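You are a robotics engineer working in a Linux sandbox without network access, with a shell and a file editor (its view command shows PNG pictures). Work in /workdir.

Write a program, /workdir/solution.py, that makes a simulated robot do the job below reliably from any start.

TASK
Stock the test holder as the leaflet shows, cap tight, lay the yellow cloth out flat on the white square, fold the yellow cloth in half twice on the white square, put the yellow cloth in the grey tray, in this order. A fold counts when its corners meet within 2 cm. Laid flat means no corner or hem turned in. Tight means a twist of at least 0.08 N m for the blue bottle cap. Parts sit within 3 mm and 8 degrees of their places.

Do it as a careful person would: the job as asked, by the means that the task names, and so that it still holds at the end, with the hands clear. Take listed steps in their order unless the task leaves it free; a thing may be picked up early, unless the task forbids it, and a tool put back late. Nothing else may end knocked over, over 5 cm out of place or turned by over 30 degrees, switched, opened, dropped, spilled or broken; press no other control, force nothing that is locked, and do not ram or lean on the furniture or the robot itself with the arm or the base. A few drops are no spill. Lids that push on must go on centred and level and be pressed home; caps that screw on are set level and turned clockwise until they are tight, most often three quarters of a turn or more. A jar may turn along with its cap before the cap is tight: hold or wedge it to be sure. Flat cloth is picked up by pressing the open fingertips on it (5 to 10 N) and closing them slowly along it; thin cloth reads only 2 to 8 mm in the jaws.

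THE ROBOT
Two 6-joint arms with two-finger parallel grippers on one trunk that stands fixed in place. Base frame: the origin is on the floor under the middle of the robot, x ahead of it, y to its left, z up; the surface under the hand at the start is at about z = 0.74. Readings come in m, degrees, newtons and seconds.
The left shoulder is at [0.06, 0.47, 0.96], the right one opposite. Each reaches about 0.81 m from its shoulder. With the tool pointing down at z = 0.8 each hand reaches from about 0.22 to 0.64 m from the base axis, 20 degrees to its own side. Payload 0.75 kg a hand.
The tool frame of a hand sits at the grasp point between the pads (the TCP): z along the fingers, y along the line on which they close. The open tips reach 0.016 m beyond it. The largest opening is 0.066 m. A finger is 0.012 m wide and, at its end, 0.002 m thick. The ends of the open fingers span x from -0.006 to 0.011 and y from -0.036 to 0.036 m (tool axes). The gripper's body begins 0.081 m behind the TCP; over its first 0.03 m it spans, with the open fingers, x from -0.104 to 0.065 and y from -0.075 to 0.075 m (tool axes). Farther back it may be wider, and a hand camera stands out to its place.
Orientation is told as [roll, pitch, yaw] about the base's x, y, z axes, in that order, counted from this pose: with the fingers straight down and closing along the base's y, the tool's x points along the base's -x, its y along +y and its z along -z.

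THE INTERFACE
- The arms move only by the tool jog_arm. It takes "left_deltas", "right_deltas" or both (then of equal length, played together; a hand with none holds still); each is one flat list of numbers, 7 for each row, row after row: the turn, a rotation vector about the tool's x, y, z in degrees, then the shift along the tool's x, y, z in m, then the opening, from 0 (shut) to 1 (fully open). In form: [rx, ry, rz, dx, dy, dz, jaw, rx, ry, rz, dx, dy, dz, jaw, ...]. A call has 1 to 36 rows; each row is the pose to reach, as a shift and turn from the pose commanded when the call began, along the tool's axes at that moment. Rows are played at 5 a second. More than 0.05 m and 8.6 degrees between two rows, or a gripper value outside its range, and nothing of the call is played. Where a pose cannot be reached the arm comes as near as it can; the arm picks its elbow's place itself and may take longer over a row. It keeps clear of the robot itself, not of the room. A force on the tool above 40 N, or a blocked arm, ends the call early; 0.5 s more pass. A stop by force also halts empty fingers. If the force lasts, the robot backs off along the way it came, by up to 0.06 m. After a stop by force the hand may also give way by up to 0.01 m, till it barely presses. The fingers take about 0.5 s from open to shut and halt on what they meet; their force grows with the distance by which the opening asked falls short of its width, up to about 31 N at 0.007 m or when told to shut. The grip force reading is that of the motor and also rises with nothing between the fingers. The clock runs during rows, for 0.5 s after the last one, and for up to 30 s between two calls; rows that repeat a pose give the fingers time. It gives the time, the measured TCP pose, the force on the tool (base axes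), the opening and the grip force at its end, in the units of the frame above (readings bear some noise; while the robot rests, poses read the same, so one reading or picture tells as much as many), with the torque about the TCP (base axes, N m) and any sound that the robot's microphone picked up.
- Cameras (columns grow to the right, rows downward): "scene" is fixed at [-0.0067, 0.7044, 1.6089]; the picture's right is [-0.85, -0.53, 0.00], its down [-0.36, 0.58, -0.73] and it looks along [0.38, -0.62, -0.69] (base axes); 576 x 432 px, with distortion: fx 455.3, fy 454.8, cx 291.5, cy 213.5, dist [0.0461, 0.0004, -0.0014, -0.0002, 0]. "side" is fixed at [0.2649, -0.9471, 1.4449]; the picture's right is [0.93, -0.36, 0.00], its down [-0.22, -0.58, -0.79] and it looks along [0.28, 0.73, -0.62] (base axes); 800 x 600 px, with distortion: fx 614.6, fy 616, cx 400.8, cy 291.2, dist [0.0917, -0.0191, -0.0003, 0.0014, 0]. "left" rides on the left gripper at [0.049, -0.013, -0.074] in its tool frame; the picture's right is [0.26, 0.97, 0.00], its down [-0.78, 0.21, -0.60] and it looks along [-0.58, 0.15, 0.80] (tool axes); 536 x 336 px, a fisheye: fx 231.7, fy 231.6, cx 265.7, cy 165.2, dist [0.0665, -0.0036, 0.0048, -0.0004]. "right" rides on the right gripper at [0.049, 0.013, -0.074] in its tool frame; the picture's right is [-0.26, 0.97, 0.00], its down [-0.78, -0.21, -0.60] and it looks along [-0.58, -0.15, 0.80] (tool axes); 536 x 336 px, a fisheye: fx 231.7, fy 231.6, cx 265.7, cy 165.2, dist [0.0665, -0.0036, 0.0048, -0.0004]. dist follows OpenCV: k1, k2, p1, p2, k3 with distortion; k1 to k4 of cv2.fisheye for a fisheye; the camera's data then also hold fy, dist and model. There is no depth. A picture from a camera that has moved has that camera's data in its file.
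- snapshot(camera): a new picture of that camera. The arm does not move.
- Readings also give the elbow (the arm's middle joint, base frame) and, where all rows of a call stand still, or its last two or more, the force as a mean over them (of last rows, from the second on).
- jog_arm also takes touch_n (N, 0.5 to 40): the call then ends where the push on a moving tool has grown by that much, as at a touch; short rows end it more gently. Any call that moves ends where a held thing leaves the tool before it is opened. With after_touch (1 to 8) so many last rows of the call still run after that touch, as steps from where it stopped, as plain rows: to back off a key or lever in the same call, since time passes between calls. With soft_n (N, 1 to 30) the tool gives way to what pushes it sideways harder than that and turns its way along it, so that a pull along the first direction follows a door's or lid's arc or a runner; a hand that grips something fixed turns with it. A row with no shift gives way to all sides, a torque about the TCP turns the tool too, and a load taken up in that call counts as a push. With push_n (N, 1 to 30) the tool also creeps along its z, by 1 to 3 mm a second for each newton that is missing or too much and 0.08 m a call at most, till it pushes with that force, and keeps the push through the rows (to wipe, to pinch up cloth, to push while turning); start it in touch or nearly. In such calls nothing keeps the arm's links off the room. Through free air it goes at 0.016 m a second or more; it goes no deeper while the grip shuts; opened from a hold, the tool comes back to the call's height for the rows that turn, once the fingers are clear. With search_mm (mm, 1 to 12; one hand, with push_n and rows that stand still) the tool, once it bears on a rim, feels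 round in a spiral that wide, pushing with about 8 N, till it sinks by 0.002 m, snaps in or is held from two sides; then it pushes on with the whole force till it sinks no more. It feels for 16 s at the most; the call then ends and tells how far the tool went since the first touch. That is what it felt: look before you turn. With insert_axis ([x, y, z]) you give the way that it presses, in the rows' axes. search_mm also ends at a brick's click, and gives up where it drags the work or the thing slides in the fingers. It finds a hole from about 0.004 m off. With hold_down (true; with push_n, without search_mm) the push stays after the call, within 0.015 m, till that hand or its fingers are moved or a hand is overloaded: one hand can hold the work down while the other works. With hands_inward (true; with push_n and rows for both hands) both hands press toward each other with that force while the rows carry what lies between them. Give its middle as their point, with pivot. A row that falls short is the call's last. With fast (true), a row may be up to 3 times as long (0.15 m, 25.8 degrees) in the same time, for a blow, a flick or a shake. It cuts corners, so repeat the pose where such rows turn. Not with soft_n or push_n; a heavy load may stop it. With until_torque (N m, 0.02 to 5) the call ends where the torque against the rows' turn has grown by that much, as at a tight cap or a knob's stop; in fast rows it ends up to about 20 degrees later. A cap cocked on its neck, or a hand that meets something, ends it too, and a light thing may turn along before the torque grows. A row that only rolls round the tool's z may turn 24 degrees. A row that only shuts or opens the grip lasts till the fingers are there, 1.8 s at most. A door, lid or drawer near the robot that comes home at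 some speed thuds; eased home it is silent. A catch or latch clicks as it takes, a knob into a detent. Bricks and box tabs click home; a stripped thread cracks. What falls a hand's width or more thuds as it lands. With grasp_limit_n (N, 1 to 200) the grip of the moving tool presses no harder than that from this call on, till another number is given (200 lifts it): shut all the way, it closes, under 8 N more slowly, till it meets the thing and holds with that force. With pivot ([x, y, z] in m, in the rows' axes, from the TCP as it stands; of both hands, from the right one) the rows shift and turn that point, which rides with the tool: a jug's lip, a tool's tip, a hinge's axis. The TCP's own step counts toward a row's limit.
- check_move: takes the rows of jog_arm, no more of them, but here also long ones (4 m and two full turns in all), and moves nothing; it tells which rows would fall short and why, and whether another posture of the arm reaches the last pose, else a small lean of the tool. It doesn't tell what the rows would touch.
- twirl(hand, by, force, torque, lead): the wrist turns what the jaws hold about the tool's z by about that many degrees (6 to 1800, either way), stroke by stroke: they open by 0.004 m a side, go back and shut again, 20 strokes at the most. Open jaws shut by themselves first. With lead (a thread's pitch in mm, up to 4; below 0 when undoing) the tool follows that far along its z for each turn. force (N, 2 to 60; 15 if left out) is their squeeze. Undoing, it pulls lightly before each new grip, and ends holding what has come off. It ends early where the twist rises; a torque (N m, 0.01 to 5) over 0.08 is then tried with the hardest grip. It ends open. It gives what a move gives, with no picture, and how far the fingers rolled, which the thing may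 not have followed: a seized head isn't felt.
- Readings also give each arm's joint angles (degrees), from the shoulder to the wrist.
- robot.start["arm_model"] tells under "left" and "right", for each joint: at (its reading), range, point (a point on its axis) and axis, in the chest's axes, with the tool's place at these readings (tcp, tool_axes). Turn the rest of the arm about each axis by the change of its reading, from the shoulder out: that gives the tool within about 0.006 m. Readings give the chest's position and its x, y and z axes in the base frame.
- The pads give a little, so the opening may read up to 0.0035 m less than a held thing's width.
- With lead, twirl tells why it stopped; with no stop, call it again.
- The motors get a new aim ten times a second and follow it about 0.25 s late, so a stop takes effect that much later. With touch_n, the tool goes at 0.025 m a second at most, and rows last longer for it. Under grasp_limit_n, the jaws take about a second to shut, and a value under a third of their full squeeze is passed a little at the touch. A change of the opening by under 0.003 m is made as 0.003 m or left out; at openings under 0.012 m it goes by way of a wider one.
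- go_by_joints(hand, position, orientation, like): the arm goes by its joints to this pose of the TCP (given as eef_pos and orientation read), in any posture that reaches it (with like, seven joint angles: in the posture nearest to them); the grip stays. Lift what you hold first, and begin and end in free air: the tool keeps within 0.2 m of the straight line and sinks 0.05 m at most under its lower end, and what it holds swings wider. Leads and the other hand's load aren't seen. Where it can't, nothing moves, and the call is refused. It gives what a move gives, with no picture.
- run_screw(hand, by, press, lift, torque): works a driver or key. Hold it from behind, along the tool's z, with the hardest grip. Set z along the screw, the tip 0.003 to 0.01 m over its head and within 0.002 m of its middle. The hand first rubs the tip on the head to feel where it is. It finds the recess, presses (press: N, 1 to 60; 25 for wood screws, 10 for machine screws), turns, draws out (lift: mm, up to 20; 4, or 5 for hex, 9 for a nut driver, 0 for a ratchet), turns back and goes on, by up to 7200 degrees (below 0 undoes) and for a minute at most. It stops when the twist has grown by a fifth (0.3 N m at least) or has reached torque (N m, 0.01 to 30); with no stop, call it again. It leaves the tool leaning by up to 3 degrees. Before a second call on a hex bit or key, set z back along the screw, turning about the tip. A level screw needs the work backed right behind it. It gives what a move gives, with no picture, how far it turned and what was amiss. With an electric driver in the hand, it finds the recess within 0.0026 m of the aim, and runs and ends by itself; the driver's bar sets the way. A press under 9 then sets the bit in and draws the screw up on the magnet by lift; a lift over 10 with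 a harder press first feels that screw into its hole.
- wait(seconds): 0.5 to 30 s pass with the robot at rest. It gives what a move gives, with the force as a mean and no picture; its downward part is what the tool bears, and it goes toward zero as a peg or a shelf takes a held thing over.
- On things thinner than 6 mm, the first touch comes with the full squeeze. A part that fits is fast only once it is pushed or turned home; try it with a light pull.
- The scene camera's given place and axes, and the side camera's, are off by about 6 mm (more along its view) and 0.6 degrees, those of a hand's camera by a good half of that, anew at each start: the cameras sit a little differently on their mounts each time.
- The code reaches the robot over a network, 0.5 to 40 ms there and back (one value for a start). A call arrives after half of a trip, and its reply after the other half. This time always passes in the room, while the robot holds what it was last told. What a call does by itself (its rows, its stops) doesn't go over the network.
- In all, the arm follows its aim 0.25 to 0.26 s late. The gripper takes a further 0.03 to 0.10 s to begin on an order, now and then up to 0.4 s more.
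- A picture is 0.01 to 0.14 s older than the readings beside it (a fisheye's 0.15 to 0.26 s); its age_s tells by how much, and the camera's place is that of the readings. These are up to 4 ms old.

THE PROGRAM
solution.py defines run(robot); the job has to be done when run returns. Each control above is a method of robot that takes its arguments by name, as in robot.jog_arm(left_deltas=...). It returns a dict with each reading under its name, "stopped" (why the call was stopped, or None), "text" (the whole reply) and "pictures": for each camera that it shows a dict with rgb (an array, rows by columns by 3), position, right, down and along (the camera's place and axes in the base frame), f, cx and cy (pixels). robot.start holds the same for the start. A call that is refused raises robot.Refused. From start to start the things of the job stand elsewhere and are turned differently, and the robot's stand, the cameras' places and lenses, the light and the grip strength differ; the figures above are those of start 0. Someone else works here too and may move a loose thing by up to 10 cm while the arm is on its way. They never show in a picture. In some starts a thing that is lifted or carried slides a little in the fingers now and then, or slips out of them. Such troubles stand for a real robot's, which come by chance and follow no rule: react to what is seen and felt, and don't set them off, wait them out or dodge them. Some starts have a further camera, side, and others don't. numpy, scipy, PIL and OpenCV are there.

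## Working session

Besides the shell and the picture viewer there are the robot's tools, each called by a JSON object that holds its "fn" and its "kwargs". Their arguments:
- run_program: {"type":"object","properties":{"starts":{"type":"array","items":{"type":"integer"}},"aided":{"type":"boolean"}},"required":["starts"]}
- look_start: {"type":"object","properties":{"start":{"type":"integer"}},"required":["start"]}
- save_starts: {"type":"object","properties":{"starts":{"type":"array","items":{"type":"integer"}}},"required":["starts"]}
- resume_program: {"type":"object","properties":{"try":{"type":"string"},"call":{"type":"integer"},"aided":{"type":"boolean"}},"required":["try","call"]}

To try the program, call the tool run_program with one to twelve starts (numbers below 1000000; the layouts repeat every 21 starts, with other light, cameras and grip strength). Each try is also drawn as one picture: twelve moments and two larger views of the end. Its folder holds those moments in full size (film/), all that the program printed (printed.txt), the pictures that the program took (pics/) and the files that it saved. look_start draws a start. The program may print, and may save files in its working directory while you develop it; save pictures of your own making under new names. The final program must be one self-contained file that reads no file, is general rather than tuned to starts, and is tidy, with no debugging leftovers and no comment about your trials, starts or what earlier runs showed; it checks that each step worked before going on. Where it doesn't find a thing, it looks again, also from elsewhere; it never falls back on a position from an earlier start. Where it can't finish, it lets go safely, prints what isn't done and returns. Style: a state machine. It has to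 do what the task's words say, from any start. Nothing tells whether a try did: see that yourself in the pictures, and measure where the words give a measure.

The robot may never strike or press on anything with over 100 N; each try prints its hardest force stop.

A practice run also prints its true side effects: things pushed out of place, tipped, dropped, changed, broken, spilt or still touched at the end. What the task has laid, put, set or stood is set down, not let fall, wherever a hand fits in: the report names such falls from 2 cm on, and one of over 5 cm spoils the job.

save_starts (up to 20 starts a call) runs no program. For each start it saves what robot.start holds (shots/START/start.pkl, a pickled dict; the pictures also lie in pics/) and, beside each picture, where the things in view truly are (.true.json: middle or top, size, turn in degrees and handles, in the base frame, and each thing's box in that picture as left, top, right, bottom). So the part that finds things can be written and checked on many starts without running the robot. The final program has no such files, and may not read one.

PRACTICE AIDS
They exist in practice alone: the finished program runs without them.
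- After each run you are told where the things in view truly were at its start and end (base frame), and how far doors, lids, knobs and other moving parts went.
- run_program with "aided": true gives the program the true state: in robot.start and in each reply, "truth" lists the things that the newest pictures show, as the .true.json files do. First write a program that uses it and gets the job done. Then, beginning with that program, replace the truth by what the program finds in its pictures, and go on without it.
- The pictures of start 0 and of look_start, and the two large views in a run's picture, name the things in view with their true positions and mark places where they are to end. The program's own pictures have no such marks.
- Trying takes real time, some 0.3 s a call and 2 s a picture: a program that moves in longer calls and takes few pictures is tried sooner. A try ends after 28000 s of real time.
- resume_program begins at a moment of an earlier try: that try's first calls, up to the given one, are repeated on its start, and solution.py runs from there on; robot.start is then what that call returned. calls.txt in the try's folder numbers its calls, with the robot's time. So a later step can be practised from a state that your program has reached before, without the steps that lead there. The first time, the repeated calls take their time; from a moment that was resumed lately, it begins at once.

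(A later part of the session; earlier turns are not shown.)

```bash
cd /workdir && ls && wc -l src/*.py exp/*.py tools/*.py && cat src/a_geometry.py
```

```text
cal
exp
lib.py
pics
runs
shots
solution.py
src
start0
tools
view
   170 src/a_geometry.py
   299 src/b_arm.py
   237 src/c_views.py
   195 src/d_shapes.py
   269 src/e_scene.py
   166 src/f_room.py
   123 src/g_parts.py
   186 src/h_stock.py
   491 src/i_cloth.py
     4 exp/c1.py
    27 exp/c2.py
    38 exp/c3.py
    59 exp/cl0.py
    47 exp/e1.py
    13 exp/e2.py
    29 exp/e3.py
    33 exp/e4.py
    23 exp/e5.py
    28 exp/e6.py
    23 exp/rec.py
    30 exp/ses.py
     8 tools/build.py
    12 tools/calls.py
    13 tools/cl.py
    47 tools/dev.py
    41 tools/fitkin.py
    33 tools/geo.py
    14 tools/holds.py
    21 tools/holdtest.py
    31 tools/kin.py
    46 tools/mock.py
    14 tools/mont.py
    14 tools/plot.py
    84 tools/sfm.py
    22 tools/sh.py
    26 tools/stiff.py
    14 tools/track.py
    13 tools/ws.py
  2943 total
import functools
import itertools

import cv2
import numpy as np
from scipy import ndimage, optimize, sparse

cv2.setNumThreads(1)

HANDS = ("left", "right")
UP = np.array([0.0, 0.0, 1.0])
TOOL_DOWN = np.diag([-1.0, 1.0, -1.0])


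class Failed(Exception):
    """A step that did not work out."""


class Moved(Failed):
    """Something is not where it was last seen."""


class Blocked(Failed):
    """One arm is in the way of the other."""


# ---------------------------------------------------------------- geometry

def norm(v):
    return np.linalg.norm(v, axis=-1)


def unit(v):
    v = np.asarray(v, float)
    return v / (norm(v)[..., None] + 1e-12)


def skew(v):
    x, y, z = np.moveaxis(np.asarray(v, float), -1, 0)
    o = np.zeros_like(x)
    return np.stack([np.stack([o, -z, y], -1), np.stack([z, o, -x], -1), np.stack([-y, x, o], -1)], -2)


def rotation(vector):
    return cv2.Rodrigues(np.asarray(vector, float).reshape(3, 1))[0]


def turn_of(R):
    """The rotation vector of a rotation matrix."""
    v = np.array([R[2, 1] - R[1, 2], R[0, 2] - R[2, 0], R[1, 0] - R[0, 1]]) / 2
    s, c = norm(v), (np.trace(R) - 1) / 2
    if c < -0.99:
        return cv2.Rodrigues(R)[0].ravel()
    return v * (np.arctan2(s, c) / s if s > 1e-12 else 1.0)


def about(axis, degrees):
    return rotation(np.eye(3)["xyz".index(axis)] * np.radians(degrees))


def nearest_rotation(M):
    u, _, vt = np.linalg.svd(M)
    return u @ vt


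def tool_axes(heading, lean=0.0, roll=0.0):
    """Fingers down, leaning out by `lean` toward `heading`, rolled about themselves (degrees)."""
    return about("z", heading) @ about("y", -lean) @ about("z", roll) @ TOOL_DOWN


def from_angles(angles):
    return about("z", angles[2]) @ about("y", angles[1]) @ about("x", angles[0]) @ TOOL_DOWN


def to_angles(R):
    M = R @ TOOL_DOWN
    return np.degrees([np.arctan2(M[2, 1], M[2, 2]), -np.arcsin(np.clip(M[2, 0], -1, 1)), np.arctan2(M[1, 0], M[0, 0])])


def between(first, second, share):
    """The pose some share of the way from one pose to another."""
    (p0, R0), (p1, R1) = first, second
    return p0 + (p1 - p0) * share, rotation(turn_of(R1 @ R0.T) * share) @ R0


def heading_of(v):
    return float(np.degrees(np.arctan2(v[1], v[0])))


def toward(heading):
    return np.array([np.cos(np.radians(heading)), np.sin(np.radians(heading)), 0.0])


def wrap(degrees):
    return (degrees + 180) % 360 - 180


def angle_between(a, b):
    return float(np.degrees(np.arccos(np.clip(unit(a) @ unit(b), -1, 1))))


def at_height(xy, z):
    xy = np.asarray(xy, float)[..., :2]
    return np.concatenate([xy, np.broadcast_to(z, xy.shape[:-1])[..., None]], -1)


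def ramp(value, low, high):
    """0 at `low`, 1 at `high`, straight in between."""
    return np.clip((value - low) / (high - low), 0, 1)


def frame_around(axis):
    """Three axes, as columns, of which the third is the given one."""
    side = unit(np.cross(UP, axis)) if abs(axis[2]) < 0.9 else unit(np.cross(axis, [1.0, 0.0, 0.0]))
    return np.stack([side, np.cross(axis, side), axis], 1)


def circle(count):
    angles = np.arange(count) * 2 * np.pi / count
    return np.stack([np.cos(angles), np.sin(angles), 0 * angles], 1)


def sample(image, uv):
    """Bilinear values of an image at pixel positions of any shape."""
    flat = np.nan_to_num(np.asarray(uv, np.float32).reshape(-1, 2), nan=-9.0)
    count = len(flat)
    grid = np.resize(flat, (count // 1000 + 1, 1000, 2)) if count else np.zeros((1, 1, 2), np.float32)
    values = cv2.remap(image, grid, None, cv2.INTER_LINEAR, borderMode=cv2.BORDER_CONSTANT, borderValue=0)
    return values.reshape((-1,) + image.shape[2:])[:count].reshape(np.shape(uv)[:-1] + image.shape[2:])


class Lens:
    """Maps between directions in a camera's own axes and its pixels."""

    def __init__(self, picture):
        self.focal = np.array([picture["f"], picture.get("fy", picture["f"])])
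        self.centre = np.array([picture["cx"], picture["cy"]])
        self.k = np.r_[picture.get("dist", []), np.zeros(5)][:5]
        self.fisheye = picture.get("model") == "fisheye"

    def distort(self, xy):
        k, (x, y) = self.k, np.moveaxis(xy, -1, 0)
        r2 = np.minimum(x * x + y * y, 2.0)
        s = 1 + r2 * (k[0] + r2 * (k[1] + r2 * k[4]))
        return np.stack([x * s + 2 * k[2] * x * y + k[3] * (r2 + 2 * x * x),
                         y * s + k[2] * (r2 + 2 * y * y) + 2 * k[3] * x * y], -1)

    def spread(self, angle):
        k, a2 = self.k, np.minimum(angle * angle, 2.5)
        return angle * (1 + a2 * (k[0] + a2 * (k[1] + a2 * (k[2] + a2 * k[3]))))

    def pixels(self, X):
        if self.fisheye:
            r = np.hypot(X[..., 0], X[..., 1]) + 1e-12
            xy = X[..., :2] * (self.spread(np.arctan2(r, X[..., 2])) / r)[..., None]
        else:
            xy = self.distort(X[..., :2] / np.maximum(X[..., 2:], 1e-3))
        return xy * self.focal + self.centre

    def directions(self, uv):
        xy = (np.asarray(uv, float) - self.centre) / self.focal
        if self.fisheye:
            r, angles = norm(xy) + 1e-12, np.linspace(0, 1.6, 800)
            angle = np.interp(r, self.spread(angles), angles)
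            return np.concatenate([xy * (np.sin(angle) / r)[..., None], np.cos(angle)[..., None]], -1)
        ideal = xy.copy()
        for _ in range(8):
            ideal += xy - self.distort(ideal)
        return unit(at_height(ideal, 1.0))
```

```bash
cd /workdir && cat src/b_arm.py
```

```text
# ---------------------------------------------------------------- arms

# A finger at some places along the tool's z: its span in x, and its inner and outer face beyond the opening.
FINGER = 0.001 * np.array([[-80, -24, 24, 7.0, 26.0], [-52, -28, 29, 6.5, 26.0], [-36, -21, 20, 5.0, 23.5],
                           [10, -2.5, 9, 0.5, 4.0], [16, -0.5, 8, 0.0, 2.0]]).T


HAND_BALLS = 0.001 * np.array([[3, 0, 0, 25], [0, 0, -45, 45], [0, -50, -90, 36], [0, 50, -90, 36], [0, 0, -100, 45],
                               [48, 0, -85, 32], [-80, 0, -105, 38], [-80, 0, -135, 38]])


def finger_distance(X, opening):
    """Roughly how far points, in tool axes, lie from the fingers."""
    x, y, z = X[..., 0], np.abs(X[..., 1]) - opening / 2, X[..., 2]
    low, high, inner, outer = (np.interp(z, FINGER[0], column) for column in FINGER[1:])
    return np.maximum.reduce([low - x, x - high, inner - y, y - outer, z - FINGER[0, -1]])


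def hand_points(opening):
    """Points all over a hand, in tool axes, and the room that each should keep."""
    fingers = [[x, side * (y + opening / 2), z] for z in (0.016, 0.01, 0.002, -0.008, -0.02, -0.036, -0.052, -0.07)
               for low, high, *faces in [[np.interp(z, FINGER[0], column) for column in FINGER[1:]]]
               for x in np.linspace(low, high, 4) for y in faces for side in (-1, 1)]
    blocks = [((-25, 25), range(-75, 76, 25), (-78, -103)), ((40, 65), (-25, 0, 25), (-70, -97)),
              ((-108, -85, -60), (-28, 0, 28), (-98, -140)), ((-38, 0, 38), (-38, 0, 38), (-140, -200))]
    body = 0.001 * np.array([point for block in blocks for point in itertools.product(*block)])
    return np.vstack([fingers, body]), np.r_[np.zeros(len(fingers)), np.full(len(body), 0.008)]


class Chain:
    """The kinematics of one arm, as its motors tell them."""

    USED = [0, 1, 3, 4, 5, 6]
    MASSES = np.array([0.79, 0.32, 0.41, 0.12, 0.6])

    def __init__(self, model, chest, chest_axes):
        self.zero = np.radians(np.array(model["at"])[self.USED])
        self.limits = np.radians(np.array(model["range"])[self.USED])
        self.points = np.array(model["point"])[self.USED] @ chest_axes + chest
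        self.axes = unit(np.array(model["axis"])[self.USED] @ chest_axes)
        self.tcp = np.array(model["tcp"]) @ chest_axes + chest
        self.tool = nearest_rotation((np.array(model["tool_axes"]) @ chest_axes).T)
        self.shoulder = self.points[1]

    def frames(self, q):
        R, t, axes, points = np.eye(3), np.zeros(3), np.empty((6, 3)), np.empty((6, 3))
        for j in range(6):
            axes[j], points[j] = R @ self.axes[j], R @ self.points[j] + t
            R = R @ rotation(self.axes[j] * (q[j] - self.zero[j]))
            t = points[j] - R @ self.points[j]
        return R @ self.tcp + t, R @ self.tool, axes, points

    def pose(self, q):
        return self.frames(q)[:2]

    def jacobian(self, q, point=None):
        p, _, axes, points = self.frames(q)
        return np.vstack([np.cross(axes, (p if point is None else point) - points).T, axes.T])

    def posture(self, p, R):
        """Joint angles with the elbow up and the wrist bent down that come near a pose."""
        wrist = p - R[:, 2] * norm(self.tcp - self.points[4])
        span = wrist - self.shoulder
        upper, fore = self.points[2] - self.shoulder, self.points[4] - self.points[2]
        a, b, c = norm(upper), norm(fore), norm(span)
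        if not abs(a - b) + 0.1 < c < a + b - 0.002:
            return None
        out = unit(at_height(upper + fore, 0.0))
        slope = lambda v: np.arctan2(v[2], v @ out)
        upper_slope = np.arcsin(span[2] / c) + np.arccos((a * a + c * c - b * b) / (2 * a * c))
        fore_slope = np.arcsin(span[2] / c) - np.arccos((b * b + c * c - a * a) / (2 * b * c))
        q = self.zero.copy()
        q[0] += np.radians(wrap(heading_of(span) - heading_of(out))) * np.sign(self.axes[0, 2])
        q[1] += slope(upper) - upper_slope
        q[2] += slope(fore) - fore_slope - (slope(upper) - upper_slope)
        q[3:] = 0.0
        _, straight, axes, _ = self.frames(q)
        forward, across = straight[:, 2], axes[4]
        bend = np.cross(forward, R[:, 2])
        q[4] = np.arctan2(norm(bend), forward @ R[:, 2])
        q[3] = np.arctan2(np.cross(across, bend) @ axes[3], across @ bend)
        _, unrolled, axes, _ = self.frames(q)
        q[5] = np.arctan2(np.cross(unrolled[:, 0], R[:, 0]) @ axes[5], unrolled[:, 0] @ R[:, 0])
        return q

    def weight_torque(self, q):
        _, R, axes, points = self.frames(q)
        middles = np.vstack([(points[1:5] + points[2:6]) / 2, points[5] + R @ [-0.015, 0.0, 0.01]])
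        return np.array([axes[j] @ np.cross(middles[j - 1:] - points[j], -9.81 * UP).T @ self.MASSES[j - 1:]
                         for j in (1, 2)])


class Arm:
    """One arm. Poses are true poses: the calibrated joint offsets, sag and friction are allowed for."""

    STEP, STEP_DEGREES = 0.04, 7.5
    MAX_OPENING = 0.066
    GIVE = np.radians([0.55, 0.3, 0.25, 1.2, 1.2, 5.7])

    def __init__(self, robot, hand):
        start = robot.start
        self.robot, self.hand = robot, hand
        self.chain = Chain(start["arm_model"][hand], np.array(start["chest position"]), np.array(start["chest axes"]))
        self.offsets = np.zeros(6)
        self.jaw = 1.0
        self.read(start, astray=True)

    def read(self, reply, astray=False):
        """Take in a reply; `astray` tells that the call has left the commanded pose unknown."""
        self.reply = reply
        self.opening, self.squeeze = reply[self.hand + "_opening"], reply[self.hand + "_gripper_force"]
        self.force = np.array(reply.get(self.hand + "_mean force", reply[self.hand + "_wrist_force"]))
        q = np.radians(np.array(reply[self.hand + "_joint angles"])[Chain.USED])
        p, R = self.chain.pose(q)
        weights = np.array([1, 1, 1, 0.15, 0.15, 0.15])
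        J = self.chain.jacobian(q) * weights[:, None]
        miss = np.r_[reply[self.hand + "_eef_pos"] - p, turn_of(from_angles(reply[self.hand + "_orientation"]) @ R.T)] * weights
        self.q = q + np.linalg.solve(J.T @ J + 0.15 ** 2 * np.eye(6), J.T @ miss)
        if astray or reply.get("stopped"):
            self.command, self.astray = self.q - self.lag(self.q, 0), True

    def check_stop(self):
        """A call may end because something left the fingers; any other stop is a fault."""
        if self.reply["stopped"] and "left the tool" not in self.reply["stopped"]:
            raise Failed(f"an arm was {self.reply['stopped']}")

    @property
    def pose(self):
        return self.chain.pose(self.q + self.offsets)

    def joints_for(self, p, R, margin=3.0):
        """Motor angles for a true pose, or None where it is out of reach."""
        q = self.chain.posture(np.asarray(p, float), R)
        if q is None:
            return None
        q = q - self.offsets
        low, high = np.maximum(self.chain.limits[:, 0], np.radians([-180, -180, 11, -123, 7, -180])), self.chain.limits[:, 1]
        return q if min((q - low).min(), (high - q).min(), np.radians(123) - q[3]) > np.radians(margin) else None

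    def strain(self, q):
        """A cost for postures near the ends of the arm's range."""
        elbow, twist, bend, roll = np.abs(np.degrees(q[2:]))
        return ramp(elbow, 45, 14) + ramp(bend, 30, 10) + 0.4 * ramp(twist, 20, 120) + 0.3 * ramp(roll, 0, 180) ** 2

    def bulk(self, q):
        """Balls that cover the arm from the elbow on: their middles and radii."""
        p, R, _, joints = self.chain.frames(q + self.offsets)
        links = np.vstack([np.linspace(joints[2], joints[4], 9), np.linspace(joints[4], p - R[:, 2] * 0.13, 4)])
        return np.vstack([p + HAND_BALLS[:, :3] @ R.T, links]), np.r_[HAND_BALLS[:, 3], np.full(len(links), 0.05)]

    def gap_to(self, other, q, other_q):
        """The room between two arms at some motor angles."""
        (mine, my_radii), (theirs, their_radii) = self.bulk(q), other.bulk(other_q)
        return (norm(mine[:, None] - theirs) - my_radii[:, None] - their_radii).min()

    def heading_to(self, point):
        return heading_of(np.asarray(point)[:2] - self.chain.shoulder[:2])

    def distance_to(self, point):
        return norm(np.asarray(point)[..., :2] - self.chain.shoulder[:2])

    def lag(self, q, direction):
        """How far the joints rest from their command after moving in a direction (-1 to 1 for each)."""
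        shoulder, elbow = self.chain.weight_torque(q)
        sag = np.array([0.0, 0.171 * shoulder, 0.163 * elbow, 0.0, 0.03, 0.0])
        friction = np.array([0.26, 0.101 * abs(shoulder), 0.40, 0.10, 0.08, 0.32])
        return np.radians(sag - friction * direction)

    def commands_for(self, path):
        """Joint commands that lead along a path of motor angles."""
        commands, before, middle = [], self.q, self.lag(self.q, 0)
        direction = np.clip((self.q - self.command - middle) / (self.lag(self.q, 1) - middle), -1, 1)
        for q in path:
            direction = np.clip(direction + (q - before) / np.radians(0.06), -1, 1)
            commands.append(q - self.lag(q, direction))
            before = q
        return commands

    def command_to_push(self, q, force):
        """The joint command with which the tool, held up at some motor angles, pushes with a force."""
        torque = np.asarray(force) @ self.chain.jacobian(q)[:3]
        return q - self.lag(q, np.clip(torque / 0.3, -1, 1)) + self.GIVE * torque

    def swing(self, q):
        """Go by the joints, through free air; the commanded pose is known afterwards."""
        command = q - self.lag(q, np.clip((q - self.q) / np.radians(0.06), -1, 1))
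        p, R = self.chain.pose(command)
        try:
            reply = self.robot.go_by_joints(hand=self.hand, position=p.tolist(), orientation=to_angles(R).tolist(),
                                            like=np.insert(np.degrees(command), 2, 0.0).tolist())
        except self.robot.Refused as refusal:
            raise Failed(f"the {self.hand} arm finds no way ({refusal})")
        self.command, self.astray = command, False
        self.read(reply)

    def rows_for(self, commands, jaws):
        p0, R0 = self.chain.pose(self.command)
        rows = []
        for command, jaw in zip(commands, jaws):
            p, R = self.chain.pose(command)
            rows += [*np.degrees(turn_of(R0.T @ R)), *(R0.T @ (p - p0)), jaw]
        return [round(float(v), 6) for v in rows]

    def rows_needed(self, poses, step, start=None):
        """How many rows each straight line through some poses takes."""
        poses = [start or self.pose] + list(poses)
        return [int(np.ceil(max(norm(p1 - p0) / step, np.degrees(norm(turn_of(R1 @ R0.T))) / self.STEP_DEGREES, 1e-6)))
                for (p0, R0), (p1, R1) in zip(poses, poses[1:])]

    def path_through(self, poses, counts=None, start=None):
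        """Motor angles along straight lines through true poses, or None where one is out of reach."""
        counts = self.rows_needed(poses, self.STEP, start) if counts is None else counts
        path = [self.joints_for(*between(first, second, (k + 1) / count), margin=-2.0)
                for first, second, count in zip([start or self.pose] + list(poses), poses, counts) for k in range(count)]
        if any(q is None for q in path) or np.abs(np.diff([path[0]] + path, axis=0)).max() > 0.6:
            return None
        return path

    def move(self, poses, **options):
        return move({self: poses}, **options)

    def shift(self, vector, **options):
        p, R = self.pose
        return self.move([(p + vector, R)], **options)

    def bear(self, q, force):
        """Push with a force on what holds the tool up at some motor angles; without force, come to rest there."""
        return play({self: [self.command_to_push(q, force)]})

    def roll(self, degrees):
        """Turn the last joint alone, clockwise as seen from the wrist. Gives the twist that it then reads."""
        count = int(np.ceil(abs(degrees) / 20))
        commands = [self.command + np.eye(6)[5] * np.radians(degrees) * (k + 1) / count for k in range(count)]
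        reply = self.robot.jog_arm(**{self.hand + "_deltas": self.rows_for(commands, [self.jaw] * count)})
        self.command = commands[-1]
        self.read(reply)
        return -np.array(reply[self.hand + "_torque"]) @ self.pose[1][:, 2]

    def aim(self, own, goal, within=0.0004):
        """Bring a point that rides with the tool over a goal, by the wrist alone, whose joints stick least."""
        for _ in range(3):
            p, R = self.pose
            miss = (goal - p - R @ own)[:2]
            if norm(miss) < within:
                break
            J = self.chain.jacobian(self.q + self.offsets, p + R @ own)[:2, 3:5]
            change = np.zeros(6)
            change[3:5] = np.linalg.solve(J.T @ J + 0.015 ** 2 * np.eye(2), J.T @ miss)
            slack = self.commands_for([self.q + change])[0] - self.command
            play({self: [self.command + np.where(change * slack > change ** 2, slack, change) * (change != 0)]})

    def grip(self, opening, rows=1, **options):
        """Set the fingers to an opening in metres, evenly over some rows."""
        jaws = np.linspace(self.jaw, np.clip(opening / self.MAX_OPENING, 0, 1), rows + 1)[1:]
        deltas = [v for jaw in jaws for v in [0.0] * 6 + [float(jaw)]]
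        self.jaw = float(jaws[-1])
        self.read(self.robot.jog_arm(**{self.hand + "_deltas": deltas}, **options), astray="push_n" in options)

    def press(self, force, rows=3, **options):
        """Creep straight down until the tool pushes with a force."""
        self.grip(self.jaw * self.MAX_OPENING, rows, push_n=force, **options)

    def pause(self, seconds=0.5):
        self.read(self.robot.wait(seconds=seconds))


def play(commands, opening=None, **options):
    """Run joint commands of one arm, or of both side by side; tells whether nothing stopped them."""
    arms = list(commands)
    given = np.array([[arm.command] + list(commands[arm]) for arm in arms]).swapaxes(0, 1)
    rows = []
    for before, after in zip(given, given[1:]):
        count = max(arm.rows_needed([arm.chain.pose(b)], 0.045, arm.chain.pose(a))[0] for arm, a, b in zip(arms, before, after))
        rows += [before + (after - before) * (k + 1) / count for k in range(count)]
    jaws = [np.linspace(arm.jaw, arm.jaw if opening is None else min(opening / arm.MAX_OPENING, 1), len(rows) + 1)[1:] for arm in arms]
    for k in range(0, len(rows), 36):
        part = np.array(rows[k:k + 36])
        reply = arms[0].robot.jog_arm(**{arm.hand + "_deltas": arm.rows_for(part[:, n], jaws[n][k:k + 36])
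                                         for n, arm in enumerate(arms)}, **options)
        for n, arm in enumerate(arms):
            arm.command, arm.jaw = part[-1, n], float(jaws[n][k:k + 36][-1])
            arm.read(reply, astray="push_n" in options)
        if reply["stopped"]:
            return False
    return True


def move(ways, step=Arm.STEP, rest=0, **options):
    """Lead one hand, or both side by side, along straight lines through true poses."""
    counts = np.max([arm.rows_needed(poses, step) for arm, poses in ways.items()], axis=0)
    commands = {}
    for arm, poses in ways.items():
        path = arm.path_through(poses, counts)
        if path is None:
            raise Failed(f"the {arm.hand} hand has no straight way to {np.round(poses[-1][0], 3)}")
        commands[arm] = arm.commands_for(path + path[-1:] * rest)
    return play(commands, **options)
```

```bash
cd /workdir && cat src/f_room.py
```

```text
# ---------------------------------------------------------------- the workplace

class Workplace:
    """What is known of the bench, and the means to look at it and to get about over it."""

    BENCH_GUESS = 0.74
    # Places to look from: x, y, z, heading, lean and roll of the hand.
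    SURVEY = {
        "right": [(0.42, -0.50, 1.02, 0, 0, 0), (0.54, -0.44, 0.93, 5, 0, 50), (0.60, -0.42, 0.98, 5, 10, -40),
                  (0.42, -0.30, 0.95, -20, 25, 0), (0.56, -0.26, 0.94, 25, 0, -70), (0.40, -0.33, 0.96, 65, 25, -20),
                  (0.34, -0.22, 1.03, 40, 0, -20), (0.56, -0.18, 1.0, 30, 10, 10), (0.54, -0.10, 0.95, 35, 15, 120),
                  (0.45, -0.02, 0.94, 50, 15, -50)],
        "left": [(0.40, 0.38, 1.03, -15, 0, 0), (0.52, 0.30, 0.94, -20, 0, -60), (0.58, 0.22, 1.0, -25, 10, 30),
                 (0.40, 0.24, 0.95, 10, 25, 0), (0.36, 0.16, 1.03, -45, 0, 20), (0.42, 0.26, 0.95, -75, 25, 20),
                 (0.53, 0.10, 0.96, -35, 15, -120), (0.46, 0.03, 0.94, -48, 15, 45), (0.52, 0.08, 1.0, -40, 15, 0)],
    }

    def __init__(self, robot):
        self.robot, self.estimate = robot, Estimate()
        self.arms = [Arm(robot, hand) for hand in HANDS]
        self.cameras = {arm: Camera(arm, robot.start["pictures"][arm.hand], self.estimate) for arm in self.arms}
        self.bench, self.calibrated = self.BENCH_GUESS, False
        self.holder = self.tray = self.square = None
        self.loose, self.seated = [], {}
        self.clutter, self.heap = np.zeros((2,) + BENCH_GRID.shape)

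    def look(self, arm):
        arm.pause()
        return View(self.cameras[arm], self.robot.snapshot(camera=arm.hand)["pictures"][arm.hand])

    def bodies(self, without=None):
        known = self.loose + list(self.seated.values()) + (self.holder.tubes if self.holder else [])
        return [body for body in known if body is not without]

    def room_at(self, X, without=None, cloth=True):
        """How far points lie from everything but the bench top itself."""
        heights = BENCH_GRID.read(np.maximum(self.clutter, self.heap * cloth), X)
        room = np.where(heights > 0.002, X[..., 2] - self.bench - heights, 0.1)
        low, high = X.reshape(-1, 3).min(0) - 0.08, X.reshape(-1, 3).max(0) + 0.08
        near = [body for body in self.bodies(without) if np.all((low < body.middle) & (body.middle < high))]
        for thing in near + [fixture for fixture in (self.holder, self.tray) if fixture]:
            room = np.minimum(room, thing.distance(X))
        return room

    def clearance(self, poses, opening, without=None, held=None, cloth=True):
        """The least room that a hand, with what it holds, has in each of some poses."""
        points, margins = hand_points(opening)
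        if held:
            skin = held.shape.skin()[0] @ frame_around(held.axis).T + held.foot
            points, margins = np.vstack([points, skin]), np.r_[margins, np.full(len(skin), 0.004)]
        X = points @ np.array([R.T for _, R in poses]) + np.array([p for p, _ in poses])[:, None]
        over_bench = np.where(margins > 0, X[..., 2] - self.bench, 0.1)
        return (np.minimum(self.room_at(X, without, cloth), over_bench) - margins).min(1)

    def travel(self, arm, pose, held=None, opening=None, least_rise=0.0):
        """Take a hand to a pose, going over whatever is in the way."""
        here, goal = arm.pose, arm.joints_for(*pose, margin=0.0)
        if goal is None:
            raise Failed(f"the {arm.hand} hand cannot reach {np.round(pose[0], 3)}")
        wide = max(arm.opening, opening or 0.0)
        for level in min(here[0][2], pose[0][2]) + np.arange(0.0, 0.3, 0.02):
            up = self.raised(arm, here, max(level - here[0][2], least_rise))
            down = self.raised(arm, pose, level - pose[0][2])[::-1]
            first, last = ([arm.q] + up)[-1], (down + [goal])[0]
            across = [first + (last - first) * s for s in np.linspace(0, 1, 4 + int(np.abs(last - first).max() / 0.08))]
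            room = self.clearance([arm.chain.pose(q + arm.offsets) for q in across], wide, held=held)
            ends = np.minimum(np.arange(len(room)), np.arange(len(room))[::-1])
            if np.all(room > np.minimum(0.005 * (1 + ends), 0.02)):
                break
        else:
            raise Failed(f"the {arm.hand} hand finds no clear way")
        other = self.other(arm)
        if min(arm.gap_to(other, q, other.q) for q in up + across + down + [goal]) < 0.008:
            raise Blocked(f"the {other.hand} arm is in the way of the other")
        if arm.astray or not held:
            if up:
                play({arm: arm.commands_for(up)})
            up = []
            if not held and self.swing_is_safe(first, last, arm):
                if opening is not None and abs(opening - arm.opening) > 0.002:
                    arm.grip(opening)
                arm.swing(last)
                first = last
            elif arm.astray:
                arm.swing(arm.q)
        count = arm.rows_needed([arm.chain.pose(last)], 0.035, arm.chain.pose(first))[0]
        count = max(count, int(np.abs(last - first).max() / 0.13))
        path = up + [first + (last - first) * s for s in np.arange(1, count + 1) / count] + down[1:] + [goal]
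        if np.abs(np.array(path) - arm.q).max() > 0.02 or opening is not None and abs(opening - arm.opening) > 0.002:
            if not play({arm: arm.commands_for(path)}, opening):
                raise Failed(f"the {arm.hand} arm was stopped on its way: {arm.reply['stopped']}")

    def swing_is_safe(self, first, last, arm):
        return min(arm.chain.pose(q)[0][2] for q in (first, last)) > self.bench + 0.18

    @staticmethod
    def raised(arm, pose, rise):
        """Motor angles that lift a pose, drawing it in where the reach runs out."""
        path, (p, R) = [], pose
        for _ in range(int(np.ceil(rise / 0.02 - 0.1))):
            p = p + UP * 0.02
            for inward in np.arange(0.0, 0.03, 0.004):
                q = arm.joints_for(p - toward(arm.heading_to(p)) * inward, R, margin=0.0)
                if q is not None:
                    p = p - toward(arm.heading_to(p)) * inward
                    path.append(q)
                    break
        return path

    def park(self, arm):
        side = np.sign(arm.chain.shoulder[1])
        pose = np.array([0.36, 0.52 * side, self.bench + 0.26]), tool_axes(10 * side)
        if norm(arm.pose[0] - pose[0]) > 0.1:
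            self.travel(arm, pose, opening=arm.MAX_OPENING)

    def park_both(self):
        try:
            self.park(self.arms[0])
        except Blocked:
            self.park(self.arms[1])
        for arm in self.arms:
            self.park(arm)

    def other(self, arm):
        return self.arms[1 - self.arms.index(arm)]

    def look_round(self):
        views = []
        for arm in self.arms:
            self.park(self.other(arm))
            for x, y, z, *angles in self.SURVEY[arm.hand]:
                self.travel(arm, (np.array([x, y, z]), tool_axes(*angles)), opening=arm.MAX_OPENING)
                views.append(self.look(arm))
        return views

    def survey(self, views):
        """Calibrate the arms, the first time, and find everything on the bench."""
        if not self.calibrated:
            agreeing = calibrate(self.estimate, views)
            if np.median(agreeing) < 15:
                raise Failed("the pictures have too little in common to calibrate the arms")
            for arm in self.arms:
                arm.offsets = self.estimate[arm.hand + " joints"]
            for view in views:
                del view.depth
            self.calibrated = True
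        grid = BENCH_GRID
        whiteness = grid.vote(views, self.bench + 0.012, "white")[0]
        self.holder = self.holder or Holder.find(views, whiteness, self.bench)
        self.square = self.square or Square.find(views, grid.vote(views, self.bench, "white")[0], self.bench)
        self.tray = Tray.find(views, whiteness, self.bench)
        if not (self.holder and self.square and self.tray):
            raise Failed("the holder, the square or the tray is not to be seen")
        self.bench = (self.holder.origin[2] + self.square.origin[2]) / 2
        heights, floor = skyline(views, self.bench), at_height(grid.xy, self.bench)
        large = ndimage.binary_opening(heights > 0.01, np.ones((15, 15)))
        cloth = ndimage.binary_opening(grid.vote(views, self.bench + 0.01, "yellow")[0] > 0.6, np.ones((5, 5)))
        in_holder = self.holder.distance(floor) < 0.004
        in_tray = np.abs(self.tray.own(floor)[..., :2]).max(-1) < Tray.HALF + 0.004
        modelled = ndimage.binary_dilation(in_holder | in_tray | cloth, iterations=6)
        large = ndimage.binary_dilation(large & ~modelled, iterations=2)
        self.loose = find_parts(views, self.bench, large | in_holder)
        self.clutter = ndimage.maximum_filter(heights * large * ~modelled, 3)
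        self.heap = heights * ndimage.binary_dilation(cloth, iterations=1)
```

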